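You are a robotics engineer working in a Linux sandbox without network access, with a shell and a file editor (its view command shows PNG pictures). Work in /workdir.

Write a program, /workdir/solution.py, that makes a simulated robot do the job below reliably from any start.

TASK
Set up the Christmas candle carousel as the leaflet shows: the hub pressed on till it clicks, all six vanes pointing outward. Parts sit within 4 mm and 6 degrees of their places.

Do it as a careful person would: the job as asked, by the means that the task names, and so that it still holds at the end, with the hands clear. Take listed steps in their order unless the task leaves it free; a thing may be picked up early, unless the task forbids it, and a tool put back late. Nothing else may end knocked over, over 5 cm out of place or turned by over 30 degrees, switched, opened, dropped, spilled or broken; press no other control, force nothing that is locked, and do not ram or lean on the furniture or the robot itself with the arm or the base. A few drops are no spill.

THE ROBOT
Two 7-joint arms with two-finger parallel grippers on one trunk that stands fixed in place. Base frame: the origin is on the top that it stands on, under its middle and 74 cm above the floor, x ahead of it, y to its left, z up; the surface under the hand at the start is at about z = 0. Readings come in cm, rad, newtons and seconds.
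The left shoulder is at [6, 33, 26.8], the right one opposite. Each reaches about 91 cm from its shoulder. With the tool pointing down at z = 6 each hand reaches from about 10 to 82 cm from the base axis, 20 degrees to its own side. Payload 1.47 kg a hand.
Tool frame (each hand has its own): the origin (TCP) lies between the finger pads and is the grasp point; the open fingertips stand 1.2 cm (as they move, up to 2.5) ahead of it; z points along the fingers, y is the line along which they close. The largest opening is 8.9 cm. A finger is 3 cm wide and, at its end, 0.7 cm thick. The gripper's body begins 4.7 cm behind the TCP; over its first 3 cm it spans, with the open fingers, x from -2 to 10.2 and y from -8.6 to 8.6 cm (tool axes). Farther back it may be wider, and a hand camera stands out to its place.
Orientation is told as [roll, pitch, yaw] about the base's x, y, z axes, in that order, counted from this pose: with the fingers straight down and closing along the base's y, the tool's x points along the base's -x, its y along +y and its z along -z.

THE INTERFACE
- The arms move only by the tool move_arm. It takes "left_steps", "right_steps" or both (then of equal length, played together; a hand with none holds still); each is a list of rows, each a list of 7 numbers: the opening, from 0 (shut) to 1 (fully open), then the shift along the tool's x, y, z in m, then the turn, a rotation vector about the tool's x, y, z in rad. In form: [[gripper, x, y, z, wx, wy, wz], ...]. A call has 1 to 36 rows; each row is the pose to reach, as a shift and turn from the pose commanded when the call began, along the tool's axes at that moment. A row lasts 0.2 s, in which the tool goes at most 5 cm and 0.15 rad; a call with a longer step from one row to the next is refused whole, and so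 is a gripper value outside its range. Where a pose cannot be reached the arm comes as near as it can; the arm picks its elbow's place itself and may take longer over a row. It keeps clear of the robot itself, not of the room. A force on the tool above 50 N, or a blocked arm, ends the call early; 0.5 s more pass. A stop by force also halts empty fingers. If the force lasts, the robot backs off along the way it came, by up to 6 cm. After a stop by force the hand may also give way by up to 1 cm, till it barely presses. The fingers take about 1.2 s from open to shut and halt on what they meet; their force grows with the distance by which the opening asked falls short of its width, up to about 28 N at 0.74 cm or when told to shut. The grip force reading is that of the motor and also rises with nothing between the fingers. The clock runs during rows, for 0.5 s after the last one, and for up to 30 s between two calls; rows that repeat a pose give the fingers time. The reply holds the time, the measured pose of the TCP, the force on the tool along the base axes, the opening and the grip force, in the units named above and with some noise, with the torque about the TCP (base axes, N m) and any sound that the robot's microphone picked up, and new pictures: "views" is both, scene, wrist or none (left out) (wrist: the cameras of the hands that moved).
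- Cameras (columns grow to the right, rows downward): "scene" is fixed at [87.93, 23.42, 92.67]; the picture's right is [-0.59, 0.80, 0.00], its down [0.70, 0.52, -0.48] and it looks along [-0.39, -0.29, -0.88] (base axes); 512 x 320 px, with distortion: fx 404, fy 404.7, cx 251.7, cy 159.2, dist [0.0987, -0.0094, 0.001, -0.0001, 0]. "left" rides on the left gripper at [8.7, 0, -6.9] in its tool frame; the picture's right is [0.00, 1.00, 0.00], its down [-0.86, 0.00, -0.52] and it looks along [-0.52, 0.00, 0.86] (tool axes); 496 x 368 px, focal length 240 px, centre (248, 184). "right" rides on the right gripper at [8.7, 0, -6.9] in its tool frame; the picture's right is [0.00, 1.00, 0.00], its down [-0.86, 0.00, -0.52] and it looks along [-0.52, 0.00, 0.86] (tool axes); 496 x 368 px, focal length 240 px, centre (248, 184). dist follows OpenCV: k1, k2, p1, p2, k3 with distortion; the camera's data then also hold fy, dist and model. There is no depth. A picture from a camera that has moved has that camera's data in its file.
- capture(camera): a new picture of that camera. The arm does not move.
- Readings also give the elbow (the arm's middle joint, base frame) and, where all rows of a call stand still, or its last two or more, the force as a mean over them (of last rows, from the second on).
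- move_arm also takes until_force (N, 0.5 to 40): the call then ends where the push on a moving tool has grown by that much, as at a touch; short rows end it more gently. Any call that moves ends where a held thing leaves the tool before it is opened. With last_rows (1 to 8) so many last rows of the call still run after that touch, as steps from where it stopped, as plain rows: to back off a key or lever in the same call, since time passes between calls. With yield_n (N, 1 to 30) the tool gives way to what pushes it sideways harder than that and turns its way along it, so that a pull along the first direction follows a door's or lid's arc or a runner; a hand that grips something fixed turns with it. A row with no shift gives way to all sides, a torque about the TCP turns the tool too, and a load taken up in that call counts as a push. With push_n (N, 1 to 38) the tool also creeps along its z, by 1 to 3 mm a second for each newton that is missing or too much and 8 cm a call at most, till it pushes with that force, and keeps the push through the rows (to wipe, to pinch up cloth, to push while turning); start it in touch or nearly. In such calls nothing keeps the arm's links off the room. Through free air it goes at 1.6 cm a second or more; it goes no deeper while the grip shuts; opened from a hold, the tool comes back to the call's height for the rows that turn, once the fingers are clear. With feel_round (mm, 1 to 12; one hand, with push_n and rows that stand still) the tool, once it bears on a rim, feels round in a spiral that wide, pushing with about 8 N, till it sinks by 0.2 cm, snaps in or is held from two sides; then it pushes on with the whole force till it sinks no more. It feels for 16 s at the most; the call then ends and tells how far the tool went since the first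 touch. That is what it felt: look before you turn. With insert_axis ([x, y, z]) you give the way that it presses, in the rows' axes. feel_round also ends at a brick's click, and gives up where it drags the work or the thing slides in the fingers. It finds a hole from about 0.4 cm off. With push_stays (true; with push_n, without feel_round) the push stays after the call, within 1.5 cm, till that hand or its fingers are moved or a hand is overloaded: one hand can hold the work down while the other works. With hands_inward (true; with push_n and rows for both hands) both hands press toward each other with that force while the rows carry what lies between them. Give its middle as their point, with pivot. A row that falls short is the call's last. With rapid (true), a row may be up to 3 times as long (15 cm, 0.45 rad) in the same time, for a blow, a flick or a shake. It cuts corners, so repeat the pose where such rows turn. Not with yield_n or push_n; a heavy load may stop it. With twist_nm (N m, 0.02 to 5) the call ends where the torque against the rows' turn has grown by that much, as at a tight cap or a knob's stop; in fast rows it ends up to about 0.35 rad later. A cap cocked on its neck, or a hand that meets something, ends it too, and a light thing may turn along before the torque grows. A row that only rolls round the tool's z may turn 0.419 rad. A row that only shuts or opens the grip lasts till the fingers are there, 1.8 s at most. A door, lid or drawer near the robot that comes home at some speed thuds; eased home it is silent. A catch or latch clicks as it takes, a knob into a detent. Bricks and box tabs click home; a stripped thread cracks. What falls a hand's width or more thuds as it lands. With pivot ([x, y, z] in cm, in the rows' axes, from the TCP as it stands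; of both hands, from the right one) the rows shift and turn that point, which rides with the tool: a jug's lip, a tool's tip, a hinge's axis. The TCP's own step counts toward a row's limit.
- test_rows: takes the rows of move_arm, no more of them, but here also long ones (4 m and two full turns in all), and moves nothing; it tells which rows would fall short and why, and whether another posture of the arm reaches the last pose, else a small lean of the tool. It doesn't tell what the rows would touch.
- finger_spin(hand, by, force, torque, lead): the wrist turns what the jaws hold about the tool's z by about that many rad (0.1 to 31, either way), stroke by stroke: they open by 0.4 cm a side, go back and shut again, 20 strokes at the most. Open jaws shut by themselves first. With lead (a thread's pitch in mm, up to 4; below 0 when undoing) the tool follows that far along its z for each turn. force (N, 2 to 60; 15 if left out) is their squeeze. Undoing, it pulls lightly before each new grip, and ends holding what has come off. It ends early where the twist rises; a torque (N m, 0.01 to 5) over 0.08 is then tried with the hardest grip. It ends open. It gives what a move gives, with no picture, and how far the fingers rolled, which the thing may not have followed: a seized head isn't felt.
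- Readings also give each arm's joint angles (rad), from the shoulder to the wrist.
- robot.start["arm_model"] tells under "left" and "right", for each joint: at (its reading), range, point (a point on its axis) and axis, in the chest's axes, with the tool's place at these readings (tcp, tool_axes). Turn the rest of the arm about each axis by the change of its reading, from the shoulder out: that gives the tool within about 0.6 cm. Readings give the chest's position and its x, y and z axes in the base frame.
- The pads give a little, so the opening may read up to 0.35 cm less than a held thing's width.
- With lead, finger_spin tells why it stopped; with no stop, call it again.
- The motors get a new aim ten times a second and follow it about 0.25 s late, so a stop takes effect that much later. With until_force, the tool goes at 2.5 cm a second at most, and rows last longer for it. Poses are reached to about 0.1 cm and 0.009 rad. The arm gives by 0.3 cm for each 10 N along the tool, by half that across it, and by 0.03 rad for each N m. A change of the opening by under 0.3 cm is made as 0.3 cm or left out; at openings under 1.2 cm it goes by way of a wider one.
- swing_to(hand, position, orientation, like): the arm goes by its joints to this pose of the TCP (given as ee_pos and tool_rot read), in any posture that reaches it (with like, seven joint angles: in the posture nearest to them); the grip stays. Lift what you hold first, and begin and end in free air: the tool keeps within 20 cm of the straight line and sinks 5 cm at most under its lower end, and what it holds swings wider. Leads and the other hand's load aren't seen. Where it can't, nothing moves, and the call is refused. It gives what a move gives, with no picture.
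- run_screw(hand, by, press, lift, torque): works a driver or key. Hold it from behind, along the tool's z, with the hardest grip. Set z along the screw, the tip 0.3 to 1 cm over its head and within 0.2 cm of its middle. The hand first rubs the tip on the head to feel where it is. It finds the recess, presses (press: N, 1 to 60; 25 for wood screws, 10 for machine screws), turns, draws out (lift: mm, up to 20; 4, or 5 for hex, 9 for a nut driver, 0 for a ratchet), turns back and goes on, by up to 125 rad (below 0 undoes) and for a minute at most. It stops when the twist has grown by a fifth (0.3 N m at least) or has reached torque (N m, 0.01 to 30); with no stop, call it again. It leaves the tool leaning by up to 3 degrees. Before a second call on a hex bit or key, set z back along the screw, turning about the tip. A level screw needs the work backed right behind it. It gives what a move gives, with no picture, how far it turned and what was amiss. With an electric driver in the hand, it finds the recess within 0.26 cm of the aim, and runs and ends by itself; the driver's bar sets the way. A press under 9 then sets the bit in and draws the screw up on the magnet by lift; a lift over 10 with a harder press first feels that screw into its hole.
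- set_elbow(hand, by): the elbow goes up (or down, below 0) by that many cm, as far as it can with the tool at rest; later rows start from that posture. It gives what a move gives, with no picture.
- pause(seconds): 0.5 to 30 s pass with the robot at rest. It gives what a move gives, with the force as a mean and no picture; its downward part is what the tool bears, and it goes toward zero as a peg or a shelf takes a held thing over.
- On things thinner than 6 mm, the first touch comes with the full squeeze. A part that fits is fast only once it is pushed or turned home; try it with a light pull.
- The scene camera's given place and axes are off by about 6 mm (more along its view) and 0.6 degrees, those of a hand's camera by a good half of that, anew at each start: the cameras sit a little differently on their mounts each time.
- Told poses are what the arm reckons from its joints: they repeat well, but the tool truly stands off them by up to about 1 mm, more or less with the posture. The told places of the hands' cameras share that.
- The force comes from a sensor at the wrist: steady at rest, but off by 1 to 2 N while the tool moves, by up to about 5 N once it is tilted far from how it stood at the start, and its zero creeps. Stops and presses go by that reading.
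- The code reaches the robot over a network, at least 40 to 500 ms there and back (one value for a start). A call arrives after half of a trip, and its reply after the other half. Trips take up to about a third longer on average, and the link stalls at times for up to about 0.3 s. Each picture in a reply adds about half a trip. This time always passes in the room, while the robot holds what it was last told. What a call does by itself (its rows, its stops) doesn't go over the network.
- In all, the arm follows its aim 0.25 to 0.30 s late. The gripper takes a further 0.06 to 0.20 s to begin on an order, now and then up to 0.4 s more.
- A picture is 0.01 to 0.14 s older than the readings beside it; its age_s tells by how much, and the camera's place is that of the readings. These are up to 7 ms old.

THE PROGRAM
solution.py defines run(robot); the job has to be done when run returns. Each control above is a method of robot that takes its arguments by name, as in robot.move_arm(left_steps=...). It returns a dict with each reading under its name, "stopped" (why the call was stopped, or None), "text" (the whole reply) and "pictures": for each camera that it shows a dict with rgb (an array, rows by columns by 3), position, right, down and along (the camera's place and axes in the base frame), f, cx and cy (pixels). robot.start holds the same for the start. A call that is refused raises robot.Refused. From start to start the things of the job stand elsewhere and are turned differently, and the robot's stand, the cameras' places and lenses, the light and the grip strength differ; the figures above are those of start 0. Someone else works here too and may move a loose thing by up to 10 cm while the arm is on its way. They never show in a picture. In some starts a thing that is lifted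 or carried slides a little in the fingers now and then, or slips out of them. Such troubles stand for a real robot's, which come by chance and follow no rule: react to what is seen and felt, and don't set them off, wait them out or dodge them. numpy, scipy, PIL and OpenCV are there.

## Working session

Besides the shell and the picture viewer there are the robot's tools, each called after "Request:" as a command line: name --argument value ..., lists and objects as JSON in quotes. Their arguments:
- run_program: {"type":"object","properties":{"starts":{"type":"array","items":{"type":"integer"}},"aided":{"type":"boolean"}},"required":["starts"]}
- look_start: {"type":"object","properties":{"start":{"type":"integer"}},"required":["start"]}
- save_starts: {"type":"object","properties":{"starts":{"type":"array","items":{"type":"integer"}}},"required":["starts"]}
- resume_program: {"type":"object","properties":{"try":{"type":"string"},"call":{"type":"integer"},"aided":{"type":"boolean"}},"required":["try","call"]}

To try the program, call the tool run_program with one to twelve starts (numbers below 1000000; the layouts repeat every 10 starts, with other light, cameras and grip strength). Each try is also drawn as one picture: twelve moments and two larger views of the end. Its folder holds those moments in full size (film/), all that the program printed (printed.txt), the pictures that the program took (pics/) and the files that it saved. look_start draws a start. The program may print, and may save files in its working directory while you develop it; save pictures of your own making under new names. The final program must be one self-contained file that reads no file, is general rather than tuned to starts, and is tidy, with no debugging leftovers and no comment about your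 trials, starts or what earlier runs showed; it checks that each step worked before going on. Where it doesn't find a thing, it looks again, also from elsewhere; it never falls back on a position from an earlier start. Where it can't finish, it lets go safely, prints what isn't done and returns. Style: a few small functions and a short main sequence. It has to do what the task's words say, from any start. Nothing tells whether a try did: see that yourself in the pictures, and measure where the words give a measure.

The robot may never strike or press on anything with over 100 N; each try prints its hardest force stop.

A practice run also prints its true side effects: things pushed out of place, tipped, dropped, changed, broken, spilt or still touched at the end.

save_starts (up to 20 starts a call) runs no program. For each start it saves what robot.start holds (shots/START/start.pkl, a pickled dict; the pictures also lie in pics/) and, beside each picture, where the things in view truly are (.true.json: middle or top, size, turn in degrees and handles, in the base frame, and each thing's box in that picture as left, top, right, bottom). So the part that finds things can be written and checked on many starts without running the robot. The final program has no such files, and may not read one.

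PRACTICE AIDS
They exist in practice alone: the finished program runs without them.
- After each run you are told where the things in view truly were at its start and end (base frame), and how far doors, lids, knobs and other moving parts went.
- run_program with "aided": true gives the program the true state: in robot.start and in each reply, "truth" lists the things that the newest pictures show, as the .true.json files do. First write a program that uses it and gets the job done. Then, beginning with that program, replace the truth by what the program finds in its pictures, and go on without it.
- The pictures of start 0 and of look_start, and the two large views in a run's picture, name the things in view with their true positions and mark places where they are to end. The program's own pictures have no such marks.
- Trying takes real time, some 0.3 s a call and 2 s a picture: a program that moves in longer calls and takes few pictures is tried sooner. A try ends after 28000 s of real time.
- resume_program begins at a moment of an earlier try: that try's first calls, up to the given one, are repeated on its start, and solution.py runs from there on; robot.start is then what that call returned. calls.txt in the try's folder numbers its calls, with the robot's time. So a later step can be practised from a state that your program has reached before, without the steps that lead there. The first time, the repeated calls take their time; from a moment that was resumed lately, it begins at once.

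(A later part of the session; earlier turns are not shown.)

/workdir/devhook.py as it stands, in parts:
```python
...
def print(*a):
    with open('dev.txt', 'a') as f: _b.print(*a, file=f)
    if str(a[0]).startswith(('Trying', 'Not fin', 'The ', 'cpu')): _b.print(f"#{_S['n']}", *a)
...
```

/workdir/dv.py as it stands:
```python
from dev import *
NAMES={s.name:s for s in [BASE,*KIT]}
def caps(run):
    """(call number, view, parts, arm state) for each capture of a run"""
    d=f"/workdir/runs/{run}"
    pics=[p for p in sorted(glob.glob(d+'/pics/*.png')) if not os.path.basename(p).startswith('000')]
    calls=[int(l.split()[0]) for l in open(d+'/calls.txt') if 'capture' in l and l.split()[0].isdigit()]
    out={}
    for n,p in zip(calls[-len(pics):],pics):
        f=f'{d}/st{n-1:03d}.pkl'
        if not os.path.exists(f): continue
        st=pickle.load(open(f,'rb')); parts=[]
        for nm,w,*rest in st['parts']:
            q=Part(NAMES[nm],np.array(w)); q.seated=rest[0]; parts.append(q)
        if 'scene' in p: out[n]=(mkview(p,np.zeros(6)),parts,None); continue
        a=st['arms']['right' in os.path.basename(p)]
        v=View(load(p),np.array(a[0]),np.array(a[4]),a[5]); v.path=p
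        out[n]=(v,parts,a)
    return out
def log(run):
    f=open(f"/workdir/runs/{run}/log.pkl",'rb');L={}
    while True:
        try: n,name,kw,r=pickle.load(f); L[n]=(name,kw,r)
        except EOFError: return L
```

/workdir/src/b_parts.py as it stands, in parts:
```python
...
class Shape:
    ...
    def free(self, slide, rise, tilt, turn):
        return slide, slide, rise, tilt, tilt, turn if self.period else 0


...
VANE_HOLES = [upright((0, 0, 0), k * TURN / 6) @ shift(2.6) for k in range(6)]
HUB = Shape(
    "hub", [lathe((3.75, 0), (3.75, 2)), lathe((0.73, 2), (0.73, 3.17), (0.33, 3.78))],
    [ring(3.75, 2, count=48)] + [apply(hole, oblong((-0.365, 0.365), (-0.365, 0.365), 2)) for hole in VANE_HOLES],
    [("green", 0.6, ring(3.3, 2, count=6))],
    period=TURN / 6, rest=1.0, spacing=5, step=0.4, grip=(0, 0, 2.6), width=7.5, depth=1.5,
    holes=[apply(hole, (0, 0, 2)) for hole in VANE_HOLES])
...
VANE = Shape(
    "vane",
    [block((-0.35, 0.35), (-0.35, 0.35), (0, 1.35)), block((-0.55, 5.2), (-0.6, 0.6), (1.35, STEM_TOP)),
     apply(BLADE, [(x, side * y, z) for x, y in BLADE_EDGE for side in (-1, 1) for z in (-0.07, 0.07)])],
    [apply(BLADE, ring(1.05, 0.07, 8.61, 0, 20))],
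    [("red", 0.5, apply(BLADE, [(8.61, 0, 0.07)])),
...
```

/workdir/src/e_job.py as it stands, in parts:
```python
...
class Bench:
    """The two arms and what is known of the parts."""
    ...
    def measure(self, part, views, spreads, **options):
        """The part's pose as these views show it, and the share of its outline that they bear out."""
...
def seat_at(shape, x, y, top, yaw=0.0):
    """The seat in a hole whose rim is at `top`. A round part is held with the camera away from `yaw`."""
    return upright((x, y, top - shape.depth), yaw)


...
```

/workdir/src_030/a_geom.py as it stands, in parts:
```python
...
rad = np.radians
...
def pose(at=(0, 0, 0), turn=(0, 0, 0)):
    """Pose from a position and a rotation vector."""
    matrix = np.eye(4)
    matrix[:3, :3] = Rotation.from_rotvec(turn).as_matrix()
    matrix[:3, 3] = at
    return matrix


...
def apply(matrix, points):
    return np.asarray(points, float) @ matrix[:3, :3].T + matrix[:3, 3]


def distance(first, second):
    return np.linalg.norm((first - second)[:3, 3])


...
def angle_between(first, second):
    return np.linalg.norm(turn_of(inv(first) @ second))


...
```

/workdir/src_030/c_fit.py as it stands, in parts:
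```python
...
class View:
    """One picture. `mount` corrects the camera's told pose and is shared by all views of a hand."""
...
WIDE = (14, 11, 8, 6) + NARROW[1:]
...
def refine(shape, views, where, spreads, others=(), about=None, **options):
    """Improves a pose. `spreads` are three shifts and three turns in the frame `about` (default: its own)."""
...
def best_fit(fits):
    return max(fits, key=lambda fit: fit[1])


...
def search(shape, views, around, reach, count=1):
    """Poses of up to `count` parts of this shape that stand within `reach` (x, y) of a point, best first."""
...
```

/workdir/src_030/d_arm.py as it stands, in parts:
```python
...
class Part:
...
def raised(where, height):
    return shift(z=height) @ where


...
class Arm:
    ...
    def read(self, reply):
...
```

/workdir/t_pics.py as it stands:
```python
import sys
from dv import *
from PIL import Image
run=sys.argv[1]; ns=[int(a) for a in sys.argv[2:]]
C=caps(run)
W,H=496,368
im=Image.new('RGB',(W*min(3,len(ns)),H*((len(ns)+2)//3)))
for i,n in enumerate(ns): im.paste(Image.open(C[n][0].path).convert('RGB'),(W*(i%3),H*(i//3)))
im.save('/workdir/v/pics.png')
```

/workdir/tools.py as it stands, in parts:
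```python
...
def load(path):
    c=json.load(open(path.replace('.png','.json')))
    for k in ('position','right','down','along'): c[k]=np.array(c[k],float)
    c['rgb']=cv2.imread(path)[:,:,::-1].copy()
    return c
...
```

```bash
cd /workdir; echo; grep -E "PICK.*hub|hub.*#|#.*hub" runs/031_start4/dev.txt | cut -c1-190 | sed -n 1,48p
```

```text
PICK #189 hub left [52.82 22.51  1.  ] yaw150.0 tilt[0. 0.]
  #192 fit hub [52.8  22.49  1.  ] yaw149.9 tilt[0. 0.] moved[0.01 0.04 0.  ] [ 0.   0.  -0.1] share 0.75
  #192 fit hub [52.8  22.49  1.  ] yaw149.9 tilt[0. 0.] moved[0.01 0.04 0.  ] [ 0.   0.  -0.1] share 0.75
  #198 fit hub [46.54 -7.49 23.45] yaw92.4 tilt[0.2 0.1] moved[ 0.04 -0.04  0.05] [0.2 0.2 0.1] share 0.65
  #203 fit hub [ 46.8  -13.58  19.16] yaw97.2 tilt[0.2 0.8] moved[ 0.    0.03 -0.05] [0.4 0.8 4.8] share 0.81
  sits #203 1 False hub [-0.07 -0.01  0.17] [0.4 0.9 4.6]
  #205 fit hub [ 46.8  -13.63  19.27] yaw97.2 tilt[-0.1  1.3] moved[-0.05  0.    0.11] [-0.2  0.5 -0. ] share 0.82
  sits #205 1 False hub [-0.12 -0.01  0.28] [0.2 1.4 4.6]
  #207 fit hub [ 46.79 -13.61  19.19] yaw97.2 tilt[0.3 1. ] moved[ 0.03  0.   -0.08] [ 0.3 -0.4  0. ] share 0.84
  sits #207 1 False hub [-0.09 -0.01  0.2 ] [0.6 1.1 4.6]
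PICK #208 hub right [ 46.79 -13.61  19.19] yaw-142.8 tilt[0.3 1. ]
  #210 fit hub [ 46.88 -13.45  19.19] yaw-143.2 tilt[0.3 1. ] moved[-0.17 -0.07 -0.  ] [ 0.  -0.  -0.4] share 0.78
  #210 fit hub [ 46.88 -13.45  19.19] yaw-143.2 tilt[0.3 1. ] moved[-0.17 -0.07  0.  ] [-0.  -0.  -0.4] share 0.77
  #216 fit hub [ 47.11 -19.5   23.31] yaw-86.3 tilt[ 0.8 -0.1] moved[-0.02  0.01 -0.1 ] [-0.9 -0.1  0.9] share 0.58
  #221 fit hub [ 46.82 -13.39  19.14] yaw-93.4 tilt[-0.1 -1. ] moved[-0.07  0.02 -0.03] [-0.2  0.8 -5.9] share 0.85
  sits #221 1 False hub [-0.12  0.05  0.15] [-0.1  0.9 -5.8]
  #223 fit hub [ 46.85 -13.38  19.12] yaw-93.6 tilt[-0.1 -1.3] moved[-0.02  0.03 -0.02] [ 0.   0.3 -0.1] share 0.80
  sits #223 1 False hub [-0.13  0.08  0.13] [-0.1  1.2 -6. ]
  #225 fit hub [ 46.82 -13.4   19.14] yaw-93.3 tilt[-0.1 -1. ] moved[ 0.02 -0.03  0.02] [-0.  -0.3  0.3] share 0.83
  sits #225 1 False hub [-0.11  0.05  0.15] [-0.1  0.9 -5.7]
PICK #225 hub right [ 46.82 -13.4   19.14] yaw-93.3 tilt[-0.1 -1. ]
  #227 fit hub [ 46.83 -13.38  19.14] yaw-93.3 tilt[-0.1 -1. ] moved[-0.02  0.01 -0.  ] [ 0. -0. -0.] share 0.85
  #227 fit hub [ 46.83 -13.38  19.14] yaw-93.3 tilt[-0.1 -1. ] moved[-0.02  0.01 -0.  ] [ 0. -0. -0.] share 0.85
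  #233 fit hub [ 47.04 -19.45  23.5 ] yaw-87.9 tilt[0.2 0.1] moved[-0.01 -0.01  0.03] [-0.3 -0.2 -0.3] share 0.67
  #238 fit hub [ 46.81 -13.36  19.15] yaw-87.6 tilt[ 0. -1.] moved[-0.03  0.03 -0.01] [0.  0.8 0.4] share 0.84
  sits #238 1 True hub [-0.13  0.04  0.16] [-0.2  0.9  0. ]
  #255 fit hub [ 46.78 -13.33  19.13] yaw-87.6 tilt[ 0.3 -0.8] moved[-0.03 -0.03 -0.03] [-0.3 -0.2 -0. ] share 0.80
  #280 fit hub [ 46.93 -13.44  19.08] yaw-88.2 tilt[-0.9 -0.1] moved[ 0.11  0.15 -0.05] [ 1.1 -0.7  2. ] share 0.73
  #295 fit hub [ 46.87 -13.37  19.07] yaw-88.1 tilt[-0.5 -0.4] moved[-0.06 -0.06 -0.01] [-0.4  0.3  2. ] share 0.84
  #313 fit hub [ 46.9  -13.39  19.02] yaw-87.7 tilt[-1.6 -0.8] moved[ 0.01  0.03 -0.05] [1.  0.4 2.4] share 0.88
  #331 fit hub [ 46.87 -13.33  18.99] yaw-88.8 tilt[-1.4 -1.5] moved[-0.06 -0.03 -0.02] [-0.2  0.7  1.3] share 0.83
  #356 fit hub [ 46.82 -13.33  18.96] yaw-88.3 tilt[-0.4 -1.7] moved[-0.01 -0.05 -0.03] [-0.9  0.3  0.6] share 0.82
  #362 fit hub [ 46.81 -13.36  18.95] yaw-88.8 tilt[ 0.  -1.5] moved[ 0.04 -0.01 -0.  ] [-0.5 -0.2 -0.5] share 0.82
```

```bash
cd /workdir && for s in 29 26 1 2 20 7 7433 4 6; do echo "== $s"; grep -E "sits.*vane|\(test\)" runs/031_start$s/dev.txt | cut -c1-130; done
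```

```text
== 29
Trying (test): vane left proud, mode 1
  sits #242 1 False vane [-0.09 -0.03  0.47] [-0.6  5.5  0.3] TRUE-est [ 0.1  -0.02 -0.1 ] yaw91.0 tilt6
  sits #244 1 False vane [-0.12 -0.06  0.45] [-0.6  5.7  0.4] TRUE-est [ 0.09  0.01 -0.06] yaw91.0 tilt6
  sits #246 1 False vane [-0.12 -0.05  0.46] [-0.7  5.7  0.3] TRUE-est [ 0.09  0.01 -0.07] yaw91.0 tilt6
Trying (test): pressed #251 height -0.21
  sits #266 1 True vane [-0.01 -0.02 -0.08] [0.  1.1 0.1] TRUE-est [ 0.04  0.06 -0.09] yaw151.0 tilt3
  sits #281 1 True vane [-0.08 -0.03  0.02] [-0.5  3.8  0.3] TRUE-est [ 0.04 -0.01 -0.11] yaw31.0 tilt3
  sits #297 1 True vane [-0.04  0.04  0.  ] [0.  1.  1.1] TRUE-est [-0.03  0.   -0.09] yaw-149.0 tilt3
Trying (test): vane left proud, mode 1
  sits #315 1 False vane [-0.03  0.05  0.36] [2.3 3.5 1.9] TRUE-est [0.02 0.15 0.08] yaw-88.0 tilt7
  sits #317 1 True vane [-0.06  0.02  0.33] [2.5 3.7 1.9] TRUE-est [0.04 0.13 0.13] yaw-88.0 tilt7
  sits #334 1 True vane [-0.03  0.04 -0.01] [-0.8  3.6  1.7] TRUE-est [-0.02  0.1  -0.08] yaw-28.0 tilt3
  sits #338 2 True vane [-0.09  0.09 -0.11] [-0.3  1.8  0.8] TRUE-est [ 0.02  0.11 -0.16] yaw92.0 tilt3
  sits #338 2 True vane [-0.03  0.02 -0.09] [-0.1  1.8  2. ] TRUE-est [ 0.06  0.01 -0.02] yaw152.0 tilt3
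  sits #338 2 True vane [-0.06  0.02  0.01] [-0.4  4.3  1.9] TRUE-est [ 0.01  0.02 -0.12] yaw32.0 tilt3
  sits #338 2 True vane [-0.07  0.05  0.01] [-0.1  1.5  2.1] TRUE-est [-0.01  0.06 -0.06] yaw-148.0 tilt3
  sits #338 2 True vane [-0.04  0.05  0.02] [-0.9  3.8  1.8] TRUE-est [-0.03  0.08 -0.1 ] yaw-28.0 tilt3
  sits #338 2 True vane [-0.05  0.02  0.34] [2.7 4.  2.4] TRUE-est [0.07 0.08 0.06] yaw-88.0 tilt7
== 26
  sits #223 1 True vane [-0.02 -0.07 -0.12] [-0.9  1.1  0.1] TRUE-est [ 0.1  -0.16 -0.1 ] yaw90.0 tilt3
Trying (test): vane left proud, mode 2
  sits #252 1 True vane [ 0.03 -0.06 -0.07] [-0.2  1.1 -1.1] TRUE-est [-0.05 -0.1  -0.16] yaw28.0 tilt3
  sits #268 1 True vane [-0.11  0.    0.12] [-0.3  1.1 -0.7] TRUE-est [ 0.   -0.13 -0.1 ] yaw-152.0 tilt3
  sits #285 1 True vane [-0.07  0.04  0.01] [-0.1  0.9 -0.2] TRUE-est [ 0.04 -0.19 -0.08] yaw-91.0 tilt3
  sits #301 1 True vane [ 0.01 -0.01 -0.07] [-0.9  3.8  0.2] TRUE-est [ 0.06 -0.06 -0.01] yaw-31.0 tilt4
  sits #305 2 True vane [-0.08 -0.   -0.14] [-0.4  1.9 -0.5] TRUE-est [ 0.08 -0.1  -0.03] yaw89.0 tilt4
  sits #305 2 True vane [-0.02  0.   -0.02] [0.  0.7 0.4] TRUE-est [ 0.11 -0.07  0.15] yaw149.0 tilt5
  sits #305 2 True vane [-0.03 -0.01 -0.13] [-0.2  3.2  0.1] TRUE-est [ 0.06 -0.16 -0.06] yaw29.0 tilt3
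  sits #305 2 True vane [-0.07  0.02  0.14] [-0.4  1.5  0.6] TRUE-est [-0.01 -0.12 -0.09] yaw-151.0 tilt3
  sits #305 2 True vane [-0.01 -0.04 -0.04] [-0.9  4.2  0.4] TRUE-est [ 0.07 -0.05 -0.01] yaw-31.0 tilt4
  sits #305 2 True vane [-0.02  0.04 -0.02] [-0.2  1.9  0.7] TRUE-est [ 0.04 -0.14 -0.03] yaw-91.0 tilt3
== 1
Trying (test): vane left proud, mode 0
  sits #224 1 False vane [-0.11 -0.03  0.64] [1.3 7.2 2.3] TRUE-est [-0.09 -0.13 -0.09] yaw92.0 tilt8
  sits #226 1 False vane [-0.09 -0.02  0.63] [1.2 7.2 2.5] TRUE-est [-0.05 -0.15 -0.07] yaw92.0 tilt8
  sits #228 1 False vane [-0.1  -0.03  0.62] [1.2 7.4 2.3] TRUE-est [-0.07 -0.14 -0.05] yaw92.0 tilt8
Trying (test): pressed #233 height -0.24
  sits #249 1 True vane [-0.02  0.03 -0.02] [-1.   3.4  1.8] TRUE-est [-0.1  -0.1  -0.03] yaw151.0 tilt3
  sits #263 1 True vane [-0.14 -0.05  0.13] [-0.9  4.2 -0.5] TRUE-est [-0.07 -0.12 -0.14] yaw30.0 tilt3
  sits #279 1 True vane [-0.07  0.04  0.05] [-0.1  0.9 -0.5] TRUE-est [-0.12 -0.12 -0.11] yaw-150.0 tilt3
Trying (test): vane left proud, mode 0
  sits #296 1 True vane [0.02 0.02 0.14] [-0.   2.6  0.2] TRUE-est [-0.03 -0.02  0.1 ] yaw-89.0 tilt5
  sits #313 1 True vane [-0.06  0.07 -0.14] [-0.2  1.5  1.9] TRUE-est [ 0.05 -0.17 -0.16] yaw-28.0 tilt3
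  sits #317 2 True vane [-0.06  0.01 -0.11] [0.  1.5 1. ] TRUE-est [-0.08 -0.04 -0.07] yaw92.0 tilt4
  sits #317 2 True vane [-0.05 -0.02  0.03] [-0.5  2.8  2.2] TRUE-est [ 0.05 -0.05  0.05] yaw152.0 tilt3
  sits #317 2 True vane [ 0.05 -0.03  0.09] [-0.1  4.7  2.2] TRUE-est [-0.12 -0.11 -0.11] yaw32.0 tilt3
  sits #317 2 True vane [-0.13  0.11 -0.01] [-0.4  1.6  2.5] TRUE-est [-0.1  -0.03 -0.01] yaw-148.0 tilt3
  sits #317 2 True vane [ 0.09  0.07 -0.15] [-0.3  2.9  2.6] TRUE-est [-0.14 -0.14 -0.03] yaw-28.0 tilt3
  sits #317 2 True vane [-0.02  0.13  0.1 ] [-0.3  3.   3. ] TRUE-est [-0.14 -0.05  0.07] yaw-88.0 tilt5
== 2
  sits #258 1 True vane [-0.06 -0.05 -0.05] [-1.1  1.6  0. ] TRUE-est [-0.02 -0.08 -0.16] yaw91.0 tilt3
  sits #273 1 True vane [ 0.   -0.   -0.03] [-0.2  1.1 -0.2] TRUE-est [-0.04  0.04 -0.07] yaw151.0 tilt3
  sits #288 1 True vane [-0.08 -0.07  0.17] [-0.5  3.9  0.7] TRUE-est [-0.11 -0.05 -0.19] yaw31.0 tilt3
Trying (test): vane left proud, mode 3
  sits #320 1 True vane [ 0.    0.01 -0.01] [-1.6  2.3  0.5] TRUE-est [-0.16  0.06  0.03] yaw-89.0 tilt3
  sits #336 1 True vane [-0.04  0.04 -0.03] [-0.1  1.4 -0.4] TRUE-est [-0.08 -0.03 -0.06] yaw-29.0 tilt3
  sits #340 2 True vane [-0.07  0.03 -0.06] [-1.1  2.6 -0.7] TRUE-est [ 0.03  0.   -0.05] yaw91.0 tilt3
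  sits #340 2 True vane [-0.04 -0.01 -0.08] [ 0.   1.9 -0.4] TRUE-est [-0.05  0.06 -0.01] yaw151.0 tilt3
  sits #340 2 True vane [-0.08 -0.03  0.14] [-0.4  4.3 -0. ] TRUE-est [-0.07 -0.05 -0.08] yaw31.0 tilt3
  sits #340 2 True vane [ 0.01 -0.03 -0.03] [-0.   0.9  0.1] TRUE-est [-0.05  0.03  0.16] yaw-149.0 tilt5
  sits #340 2 True vane [-0.04 -0.06  0.02] [-0.2  2.2  0.1] TRUE-est [-0.08  0.03 -0.02] yaw-29.0 tilt3
  sits #340 2 True vane [-0.01 -0.08  0.07] [-1.1  2.   0.2] TRUE-est [-0.04  0.01 -0.  ] yaw-89.0 tilt3
== 20
  sits #247 1 True vane [-0.02 -0.02 -0.13] [-0.9  1.9  0.4] TRUE-est [ 0.18 -0.02 -0.08] yaw92.0 tilt3
Trying (test): vane left proud, mode 2
  sits #277 1 True vane [ 0.01 -0.05 -0.12] [-0.9  1.5 -0.9] TRUE-est [ 0.16 -0.06 -0.13] yaw30.0 tilt4
  sits #293 1 True vane [-0.03  0.   -0.01] [-0.1  0.8  0.6] TRUE-est [ 0.24 -0.02 -0.11] yaw-150.0 tilt3
  sits #310 1 True vane [-0.07  0.06 -0.03] [-0.1  1.  -0.2] TRUE-est [ 0.21  0.01 -0.04] yaw-89.0 tilt3
  sits #326 1 True vane [-0.03  0.01 -0.05] [ 0.   1.6 -0.2] TRUE-est [0.12 0.01 0.  ] yaw-29.0 tilt3
  sits #330 2 True vane [-0.09  0.11 -0.12] [-0.9  2.9 -0.4] TRUE-est [0.21 0.03 0.  ] yaw91.0 tilt4
  sits #330 2 False vane [-0.01  0.04  0.54] [2.9 5.8 0.2] TRUE-est [ 0.25  0.02 -0.03] yaw151.0 tilt7
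Trying (test): pressed #336 height -0.11
  sits #336 2 True vane [-0.13 -0.02 -0.08] [-1.4  2.6  0. ] TRUE-est [ 0.22 -0.02  0.  ] yaw31.0 tilt4
  sits #336 2 True vane [-0.   -0.06  0.03] [0.  1.  0.6] TRUE-est [ 0.14 -0.07 -0.13] yaw-149.0 tilt3
  sits #336 2 True vane [-0.08 -0.08  0.08] [-0.   1.7  0.2] TRUE-est [ 0.19  0.04 -0.11] yaw-29.0 tilt3
  sits #336 2 True vane [-0.   -0.09  0.06] [0.1 1.1 0.5] TRUE-est [ 0.2   0.   -0.09] yaw-89.0 tilt3
== 7
  sits #231 1 True vane [-0.03  0.04 -0.1 ] [-0.7  1.2  2.1] TRUE-est [ 0.09 -0.02 -0.14] yaw92.0 tilt3
  sits #247 1 True vane [-0.03  0.06  0.03] [-0.3  0.1  1.7] TRUE-est [ 0.06  0.08 -0.15] yaw152.0 tilt3
  sits #262 1 True vane [ 0.03 -0.02 -0.08] [-0.3  1.1 -1. ] TRUE-est [ 0.03 -0.02 -0.18] yaw30.0 tilt3
Trying (test): vane left proud, mode 3
  sits #294 1 True vane [-0.06  0.06  0.06] [-0.   1.2 -0.3] TRUE-est [ 0.   -0.01 -0.07] yaw-89.0 tilt3
  sits #310 1 True vane [-0.01 -0.    0.01] [-0.2  1.4 -0.1] TRUE-est [-0.    0.06 -0.04] yaw-29.0 tilt3
  sits #314 2 True vane [-0.09  0.13 -0.13] [-0.9  2.7 -0.5] TRUE-est [ 0.02  0.01 -0.03] yaw91.0 tilt4
  sits #314 2 True vane [-0.08  0.02 -0.05] [-0.3  1.4 -0.2] TRUE-est [-0.05  0.05 -0.11] yaw151.0 tilt3
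  sits #314 2 True vane [-0.12  0.08 -0.07] [-0.9  2.5  0.2] TRUE-est [ 0.09 -0.07 -0.04] yaw31.0 tilt3
  sits #314 2 False vane [-0.03 -0.01  0.63] [1.1 4.6 0.6] TRUE-est [-0.02  0.01 -0.12] yaw-149.0 tilt5
Trying (test): pressed #319 height 0.07
  sits #319 2 True vane [-0.1  -0.06  0.07] [-0.3  2.   0.4] TRUE-est [ 0.07  0.03 -0.05] yaw-29.0 tilt3
  sits #319 2 True vane [-0.03 -0.05  0.12] [0.2 1.4 0.4] TRUE-est [-0.   -0.03 -0.04] yaw-89.0 tilt3
== 7433
  sits #226 1 True vane [-0.02 -0.03 -0.14] [-0.9  1.4  0.3] TRUE-est [ 0.11 -0.06 -0.07] yaw91.0 tilt3
Trying (test): vane left proud, mode 2
  sits #255 1 True vane [ 0.02 -0.02 -0.13] [-0.5  1.3 -0.9] TRUE-est [ 0.02 -0.05 -0.11] yaw29.0 tilt3
  sits #271 1 True vane [-0.07 -0.01  0.07] [-0.1  1.  -0.5] TRUE-est [ 0.1  -0.04 -0.08] yaw-151.0 tilt3
  sits #288 1 True vane [-0.06  0.03  0.02] [0.3 1.1 0.5] TRUE-est [ 0.16 -0.04 -0.04] yaw-90.0 tilt3
  sits #304 1 True vane [-0.02  0.05 -0.02] [0.2 1.3 0.5] TRUE-est [ 0.04 -0.01 -0.01] yaw-30.0 tilt3
  sits #308 2 True vane [-0.04  0.1  -0.14] [-1.1  2.6 -0. ] TRUE-est [ 0.11 -0.04 -0.  ] yaw90.0 tilt4
  sits #308 2 False vane [0.01 0.01 0.57] [1.2 6.6 0.9] TRUE-est [ 0.19 -0.03  0.02] yaw150.0 tilt6
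Trying (test): pressed #314 height -0.11
  sits #314 2 True vane [-0.06  0.09 -0.08] [-1.2  2.5  0.7] TRUE-est [ 0.11 -0.04  0.01] yaw30.0 tilt3
  sits #314 2 True vane [-0.04 -0.05  0.08] [0.1 1.7 1. ] TRUE-est [ 0.08 -0.04 -0.08] yaw-150.0 tilt3
  sits #314 2 True vane [-0.06  0.01  0.03] [-0.1  1.9  0.9] TRUE-est [ 0.07 -0.03 -0.01] yaw-30.0 tilt3
  sits #314 2 True vane [-0.05 -0.06  0.06] [0.7 1.3 1.1] TRUE-est [ 0.12 -0.06 -0.03] yaw-90.0 tilt3
== 4
Trying (test): vane left proud, mode 0
  sits #261 1 False vane [-0.09  0.03  0.42] [2.1 5.8 2.8] TRUE-est [ 0.02 -0.12 -0.11] yaw93.0 tilt7
  sits #263 1 False vane [-0.1   0.04  0.39] [2.1 5.9 2.7] TRUE-est [ 0.03 -0.11 -0.08] yaw93.0 tilt7
  sits #265 1 False vane [-0.08  0.07  0.37] [2.1 6.  2.7] TRUE-est [ 0.06 -0.13 -0.05] yaw93.0 tilt7
Trying (test): pressed #270 height -0.26
  sits #286 1 True vane [-0.07  0.08 -0.03] [-0.1  0.9  1.8] TRUE-est [-0.12  0.   -0.15] yaw152.0 tilt3
  sits #301 1 True vane [-0.04  0.04  0.05] [-1.5  3.8  2.3] TRUE-est [-0.05 -0.13 -0.13] yaw32.0 tilt3
  sits #319 1 True vane [-0.04  0.03  0.1 ] [-0.1  0.8  1.6] TRUE-est [-0.03 -0.09 -0.09] yaw-149.0 tilt3
Trying (test): vane left proud, mode 0
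  sits #336 1 False vane [-0.07  0.04  0.44] [0.9 2.9 0.2] TRUE-est [ 0.   -0.17 -0.06] yaw-88.0 tilt4
  sits #338 1 False vane [-0.06  0.07  0.43] [0.8 2.9 0.3] TRUE-est [-0.03 -0.16 -0.04] yaw-88.0 tilt4
  sits #340 1 False vane [-0.04  0.03  0.43] [0.8 2.8 0.3] TRUE-est [-0.   -0.14 -0.05] yaw-88.0 tilt4
Trying (test): pressed #345 height 0.04
  sits #367 1 True vane [-0.05  0.04  0.04] [-0.1  1.2  0.2] TRUE-est [ 0.   -0.12 -0.07] yaw-28.0 tilt3
  sits #371 2 True vane [-0.06  0.03 -0.06] [-0.4  4.   0.2] TRUE-est [ 0.01 -0.15 -0.  ] yaw92.0 tilt3
  sits #371 2 True vane [-0.1   0.01 -0.09] [0.1 1.8 0.1] TRUE-est [-0.07 -0.06 -0.08] yaw152.0 tilt3
  sits #371 2 True vane [-0.05 -0.02  0.07] [-1.4  4.   0.4] TRUE-est [-0.04 -0.07 -0.04] yaw32.0 tilt3
  sits #371 2 True vane [-0.05 -0.02  0.1 ] [0.1 1.6 0.7] TRUE-est [-0.02 -0.04 -0.08] yaw-148.0 tilt3
  sits #371 2 True vane [-0.01 -0.01  0.09] [-0.4  2.1  0.6] TRUE-est [-0.06 -0.08 -0.04] yaw-28.0 tilt3
  sits #371 2 True vane [-0.01 -0.01  0.  ] [0.1 0.5 1.1] TRUE-est [ 0.04 -0.05  0.  ] yaw-88.0 tilt3
== 6
Trying (test): vane left proud, mode 1
  sits #223 1 False vane [-0.12 -0.13  0.54] [-3.4  6.7 -1.7] TRUE-est [-0.02 -0.02 -0.01] yaw88.0 tilt8
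  sits #225 1 False vane [-0.11 -0.13  0.52] [-3.4  6.9 -1.8] TRUE-est [-0.03 -0.02  0.02] yaw88.0 tilt8
  sits #227 1 False vane [-0.12 -0.13  0.54] [-3.5  6.7 -1.6] TRUE-est [-0.01 -0.01 -0.01] yaw88.0 tilt8
Trying (test): pressed #232 height -0.28
  sits #248 1 True vane [ 0.02 -0.03  0.01] [ 0.2  2.1 -1.5] TRUE-est [-0.07 -0.03 -0.03] yaw149.0 tilt3
  sits #269 1 True vane [ 0.06 -0.12 -0.11] [-0.3  1.2 -2.5] TRUE-est [-0.07 -0.03 -0.21] yaw27.0 tilt3
Trying (test): vane left proud, mode 1
  sits #286 1 False vane [-0.   -0.02  0.43] [-2.1  3.5 -1.1] TRUE-est [0.08 0.06 0.02] yaw-151.0 tilt6
  sits #288 1 False vane [-0.   -0.01  0.42] [-2.5  3.6 -1.5] TRUE-est [0.09 0.05 0.03] yaw-151.0 tilt6
  sits #290 1 False vane [-0.01 -0.02  0.43] [-2.6  3.3 -1. ] TRUE-est [0.06 0.07 0.01] yaw-151.0 tilt6
Trying (test): pressed #295 height 0.02
  sits #312 1 True vane [-0.09  0.05  0.02] [-0.1  1.   0.1] TRUE-est [-0.   -0.04 -0.07] yaw-91.0 tilt3
  sits #328 1 True vane [ 0.01  0.01 -0.08] [-1.1  3.5  0.2] TRUE-est [-0.11  0.01 -0.03] yaw-31.0 tilt3
  sits #332 2 True vane [-0.05 -0.03 -0.14] [ 0.2  1.7 -1.1] TRUE-est [-0.04  0.05 -0.11] yaw89.0 tilt4
  sits #332 2 True vane [-0.02 -0.03 -0.02] [0.6 2.4 0.1] TRUE-est [ 0.04 -0.01  0.03] yaw149.0 tilt3
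  sits #332 2 True vane [ 0.04  0.03 -0.17] [-0.5  3.3  0. ] TRUE-est [-0.06 -0.03 -0.04] yaw29.0 tilt3
  sits #332 2 True vane [-0.07 -0.01 -0.04] [-0.1  0.9  0.5] TRUE-est [-0.06 -0.01  0.  ] yaw-151.0 tilt3
  sits #332 2 True vane [-0.    0.04 -0.04] [-1.3  3.6  0.4] TRUE-est [-0.13 -0.04 -0.06] yaw-31.0 tilt3
  sits #332 2 True vane [-0.1   0.07 -0.02] [-0.3  1.7  0.6] TRUE-est [-0.09 -0.04 -0.05] yaw-91.0 tilt3
```

```bash
cd /workdir && grep -h "inplace.*hub" runs/0{14,15,16,17,22,27,29,30,31}_*/dev.txt | sed -e 's/.*\] \[//' -e 's/\]//' | awk '{printf "%s ", $3}'; echo; awk '/PICK #189/,/PICK #225/' runs/031_start4/dev.txt | grep -v "^  #.* fit hub" | cut -c1-170; python3 t_pics.py 031_start4 198 203 216 221 233 238
```

```text
0. -0.4 0.2 -0.3 0.1 -0.2 -0.7 -0. 0.3 -0.2 -0. -0.4 -0.1 -0.2 -0.1 -0. 0.2 0.1 -0.2 -0.1 -0.1 0.2 -0.1 -0.3 1.2 -0.2 -0.1 -0.1 -0.1 0.3 0.2 -0.2 0.6 0.3 0. -0.2 -0.1 0.1 -0.1 -0. -0.1 0. -1.2 0. -0.2 -0. 0.5 -0.1 -0.2 0. 0.4 0.4 -0.4 -0. 0.7 -0.8 -0.5 0.6 -3.5 -0.1 -0.1 -0. -0.5 0. -0.3 -0.6 0.1 0.5 -0.5 0.3 -0.3 0.6 4.6 -5.7 0. -0.2 -0.1 -0.2 
PICK #189 hub left [52.82 22.51  1.  ] yaw150.0 tilt[0. 0.]
   #191 t526 l {'until_force': 8} [52.94, 22.47, 9.61] F[-0.1, 0.4, 0.7] g8.88 el[16.9, 28.4, 54.13] j7 -0.389 
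   #193 t529 l {'until_force': 6} [52.8, 22.53, 7.55] F[-0.2, 0.4, 0.6] g8.88 el[17.81, 27.91, 53.59] j7 -0.405 
   #194 t531 l {'until_force': 6} [52.85, 22.5, 3.58] F[-0.1, 0.3, 0.5] g8.88 el[20.0, 26.81, 52.4] j7 -0.433 
  #198 fit beam [ 46.79 -13.51  16.19] yaw89.9 tilt[-0.2 -0.1] moved[0. 0. 0.] [-0.  0. -0.] share 0.89 TRUE-est [0.01 0.01 0.01] yaw90.0 tilt0
  hold #198 [-0.09 -0.05 -0.04] [-0.2  0.2 -0.1]
   #200 t550 l {'until_force': 6} [46.77, -13.68, 21.76] F[0.0, 0.0, 1.4] g7.55 el[18.6, 18.28, 49.41] j7 -0.674 stopped in row 23 (left hand): touch
  release #200 at [ 46.82 -13.58  19.21] yaw92.4 tilt[-0.2 -0.1]
  sits #203 1 False hub [-0.07 -0.01  0.17] [0.4 0.9 4.6]
  sits #205 1 False hub [-0.12 -0.01  0.28] [0.2 1.4 4.6]
  sits #207 1 False hub [-0.09 -0.01  0.2 ] [0.6 1.1 4.6]
  inplace False hub off[-0.09 -0.01  0.2 ] [0.6 1.1 4.6]
Trying again: the hub does not sit in its place
PICK #208 hub right [ 46.79 -13.61  19.19] yaw-142.8 tilt[0.3 1. ]
   #211 t574 r {'until_force': 6} [46.85, -13.38, 25.78] F[-0.2, 0.1, 0.4] g8.88 el[9.2, -31.7, 56.4] j7 -0.178 
   #212 t576 r {'until_force': 6} [46.91, -13.35, 21.75] F[-0.1, 0.3, 0.2] g8.88 el[10.01, -31.21, 56.2] j7 -0.18 
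  #216 fit beam [ 46.79 -13.5   16.19] yaw89.7 tilt[-0.2 -0.1] moved[0.01 0.   0.  ] [ 0.   0.  -0.2] share 0.82 TRUE-est [0.01 0.   0.01] yaw90.0 tilt0
  hold #216 [-0.02  0.05  0.18] [ 0.9 -0.  -0.9]
   #218 t594 r {'until_force': 6} [46.74, -13.45, 21.95] F[0.5, 0.1, 1.3] g7.55 el[9.2, -31.81, 56.38] j7 -1.145 stopped in row 23 (right hand): touch
  release #218 at [ 46.81 -13.46  19.18] yaw-87.5 tilt[-0.2 -0.2]
  sits #221 1 False hub [-0.12  0.05  0.15] [-0.1  0.9 -5.8]
  sits #223 1 False hub [-0.13  0.08  0.13] [-0.1  1.2 -6. ]
  sits #225 1 False hub [-0.11  0.05  0.15] [-0.1  0.9 -5.7]
  inplace False hub off[-0.11  0.05  0.15] [-0.1  0.9 -5.7]
Trying again: the hub does not sit in its place
PICK #225 hub right [ 46.82 -13.4   19.14] yaw-93.3 tilt[-0.1 -1. ]
```

View /workdir/v/pics.png

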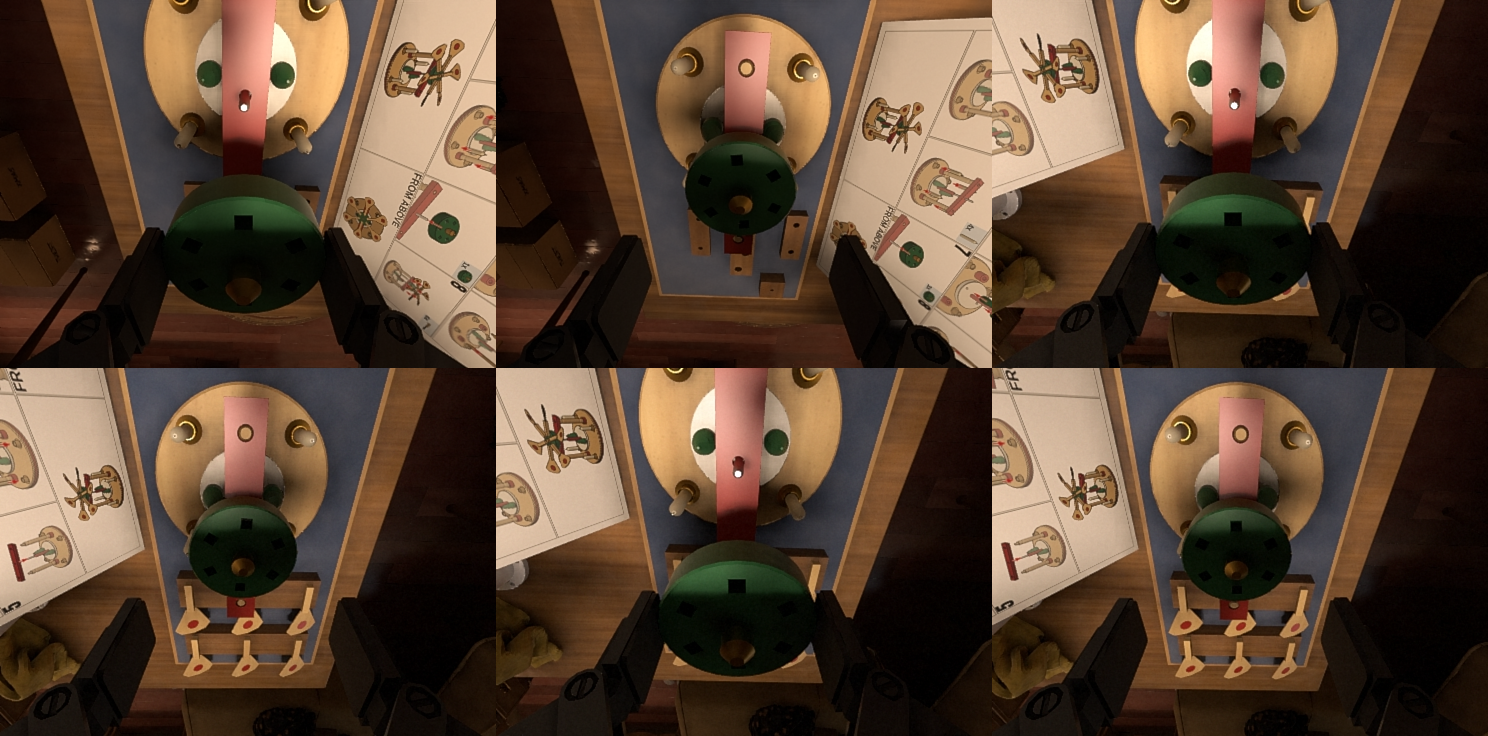

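```bash
cd /workdir && cat > t_proud.py <<'E'
from dv import *
import re
class B:
    def __init__(s,parts): s.parts=parts; s.base=parts[0]
    around=Bench.around; measure=Bench.measure
runs=[r for r in sorted(glob.glob('runs/031_*')+glob.glob('runs/030_*')) if r not in ('runs/030_start4','runs/030_start6')][int(sys.argv[1])::2]
out=[]
for d in runs:
    L=log(os.path.basename(d))
    pics=[p for p in sorted(glob.glob(d+'/pics/*.png')) if not os.path.basename(p).startswith('000')]
    calls=[int(l.split()[0]) for l in open(d+'/calls.txt') if 'capture' in l and l.split()[0].isdigit()]
    P=dict(zip(calls[-len(pics):],pics))
    def state(n):
        st=pickle.load(open(f'{d}/st{n-1:03d}.pkl','rb')); a=st['arms']['right' in os.path.basename(P[n])]
        return [Part(NAMES[nm],np.array(w)) for nm,w,*r in st['parts']],View(load(P[n]),np.array(a[0]),np.array(a[4]),a[5]),a
    jobs=[];prev=None
    for n in P:
        if 'scene' in P[n] or not os.path.exists(f'{d}/st{n-1:03d}.pkl'): continue
        st=pickle.load(open(f'{d}/st{n-1:03d}.pkl','rb')); a=st['arms']['right' in os.path.basename(P[n])]
        if a[2] is not None: prev=a[2]; continue
        k,prev=prev,None
        if k is not None and st['parts'][k][0]=='vane' and st['parts'][k][1][2][3]>15 and re.search(rf'sits #{n} 1',open(d+'/dev.txt').read()): jobs.append((n,[n],[k]))
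    m=re.search(r'sits #(\d+) 2',open(d+'/dev.txt').read())
    if m:
        n=int(m[1]); ns=[c for c in P if c<=n][-2:]; jobs.append((n,ns,None))
    for n,ns,ks in jobs:
        parts=state(n)[0]; V=[state(c)[1] for c in ns]; b=B(parts); hub=[p for p in parts if p.shape is HUB][0]
        T=L[n][2]['truth']; T=T['things'] if isinstance(T,dict) else T
        for k in ks or [i for i,p in enumerate(parts) if p.shape is VANE]:
            part=parts[k]; goal=min((hub.pose@h@seat_at(VANE,0,0,2.0) for h in VANE_HOLES),key=lambda g:distance(g,part.pose))
            c=apply(goal,(5.13,0,1.66)); t=min((t for t in T if t['name']=='wooden vane'),key=lambda t:np.linalg.norm(c-t['centre']))
            if np.linalg.norm(c-t['centre'])>2: continue
            foot=t['centre'][2]+5.13*np.sin(rad(t['tilt']))-21.39
            w,s=b.measure(part,V,VANE.free(.1,.1,.015,.04))
            o,q=best_fit(refine(VANE,V,raised(goal,h),VANE.free(.1,.4,.06,.04),b.around(part),reaches=WIDE) for h in (0,.5,1))
            out.append((os.path.basename(d),n,len(V),t['centre'][2],t['tilt'],foot,s,q-s,distance(w,goal),distance(o,goal),(o-goal)[2,3],np.degrees(angle_between(o,goal))))
pickle.dump(out,open(f'v/proud{sys.argv[1]}.pkl','wb'))
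E
(python3 t_proud.py 0 & python3 t_proud.py 1; wait); python3 - <<'E'
import pickle,numpy as np
np.set_printoptions(precision=2,suppress=True,linewidth=160)
R=sum((pickle.load(open(f'/workdir/v/proud{i}.pkl','rb')) for i in (0,1)),[])
pr=[r for r in R if r[3]>21.15 or r[4]>=5]; ok=[r for r in R if r not in pr]
print('proud: z tilt foot | share gain dtight dloose zloose angle')
for r in pr: print(r[:3],np.array(r[3:]))
for nv in (1,2):
    a=np.array([r[3:] for r in ok if r[2]==nv]); print(nv,len(a)); print(np.percentile(a,[0,5,50,90,95,99,100],axis=0))
E
```

```text
proud: z tilt foot | share gain dtight dloose zloose angle
('030_start1', 242, 1) [21.4   8.    0.72  0.66  0.3   0.47  0.49  0.48  6.47]
('030_start1', 310, 1) [21.3   6.    0.45  0.44  0.34  0.5   0.29  0.28  4.  ]
('030_start1', 344, 1) [21.2   2.   -0.01  0.85  0.01  0.13  0.09  0.06  2.15]
('030_start1', 363, 1) [21.2   2.   -0.01  0.86  0.02  0.15  0.34  0.32  1.2 ]
('030_start1', 348, 2) [21.2   2.   -0.01  0.85  0.04  0.14  0.28  0.25  3.16]
('030_start1', 348, 2) [21.3   5.    0.36  0.71 -0.    0.34  0.44  0.43  4.41]
('030_start20', 395, 2) [21.3   4.    0.27  0.52  0.13  0.02  0.43  0.43  4.64]
('030_start29', 225, 1) [21.3   5.    0.36  0.44  0.53  0.59  0.36  0.34  5.38]
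('030_start29', 256, 1) [21.2   2.   -0.01  0.88  0.01  0.07  0.14  0.13  3.75]
('030_start29', 289, 1) [21.3   5.    0.36  0.48  0.34  0.68  0.53  0.53  3.68]
('031_start1', 224, 1) [21.4   8.    0.72  0.53  0.44  0.5   0.65  0.64  7.62]
('031_start1', 296, 1) [21.3   5.    0.36  0.51  0.27  0.53  0.15  0.14  2.65]
('031_start1', 317, 2) [21.3   5.    0.36  0.77 -0.13  0.16  0.22  0.21  5.15]
('031_start2', 340, 2) [21.3   5.    0.36  0.61  0.15  0.05  0.55  0.54  4.71]
('031_start26', 305, 2) [21.3   5.    0.36  0.69  0.1   0.03  0.44  0.44  4.18]
('031_start4', 261, 1) [21.4   7.    0.64  0.67  0.28  0.44  0.42  0.41  6.75]
('031_start4', 336, 1) [21.3   4.    0.27  0.6   0.23  0.44  0.45  0.44  3.05]
('031_start7', 314, 2) [21.3   5.    0.36  0.53  0.21  0.04  0.63  0.63  4.76]
('030_start11', 283, 1) [21.2   3.    0.08  0.81 -0.01  0.07  0.06  0.06  1.85]
('030_start2', 307, 2) [21.3   4.    0.27  0.64  0.14  0.03  0.49  0.49  3.75]
('030_start26', 338, 2) [21.2   4.    0.17  0.66  0.18  0.06  0.2   0.2   4.45]
('030_start7', 372, 2) [21.3   4.    0.27  0.57  0.17  0.04  0.49  0.49  3.27]
('031_start20', 330, 2) [21.4   7.    0.64  0.46  0.17  0.06  0.54  0.54  6.53]
('031_start29', 242, 1) [21.4   6.    0.55  0.56  0.39  0.58  0.48  0.47  5.57]
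('031_start29', 315, 1) [21.4   7.    0.64  0.41  0.35  0.67  0.37  0.37  4.6 ]
('031_start29', 338, 2) [21.4   7.    0.64  0.74 -0.01  0.35  0.32  0.32  5.69]
('031_start6', 223, 1) [21.4   8.    0.72  0.43  0.51  0.65  0.56  0.54  7.71]
('031_start6', 286, 1) [21.3   6.    0.45  0.57  0.27  0.67  0.43  0.43  4.24]
('031_start7433', 308, 2) [21.4   6.    0.55  0.53  0.16  0.06  0.57  0.57  6.74]
1 84
[[21.1   3.   -0.02  0.52 -0.01  0.02  0.02 -0.1   0.94]
 [21.1   3.   -0.02  0.57  0.01  0.04  0.03 -0.07  1.87]
 [21.1   3.   -0.02  0.77  0.07  0.11  0.1   0.05  2.87]
 [21.1   3.   -0.02  0.9   0.18  0.16  0.2   0.19  4.09]
 [21.1   3.   -0.02  0.92  0.27  0.17  0.21  0.21  4.66]
 [21.1   4.    0.07  0.94  0.33  0.22  0.25  0.25  4.96]
 [21.1   4.    0.07  0.94  0.35  0.31  0.32  0.31  5.34]]
2 92
[[21.1   3.   -0.02  0.59 -0.21  0.02  0.04 -0.12  1.69]
 [21.1   3.   -0.02  0.68 -0.13  0.05  0.06 -0.06  2.33]
 [21.1   3.   -0.02  0.81  0.04  0.12  0.18  0.17  3.88]
 [21.1   4.    0.07  0.88  0.08  0.18  0.32  0.31  5.28]
 [21.1   4.    0.07  0.91  0.12  0.2   0.37  0.35  5.66]
 [21.1   4.    0.07  0.92  0.15  0.25  0.42  0.42  6.12]
 [21.1   4.    0.07  0.92  0.16  0.31  0.76  0.75  6.54]]
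```

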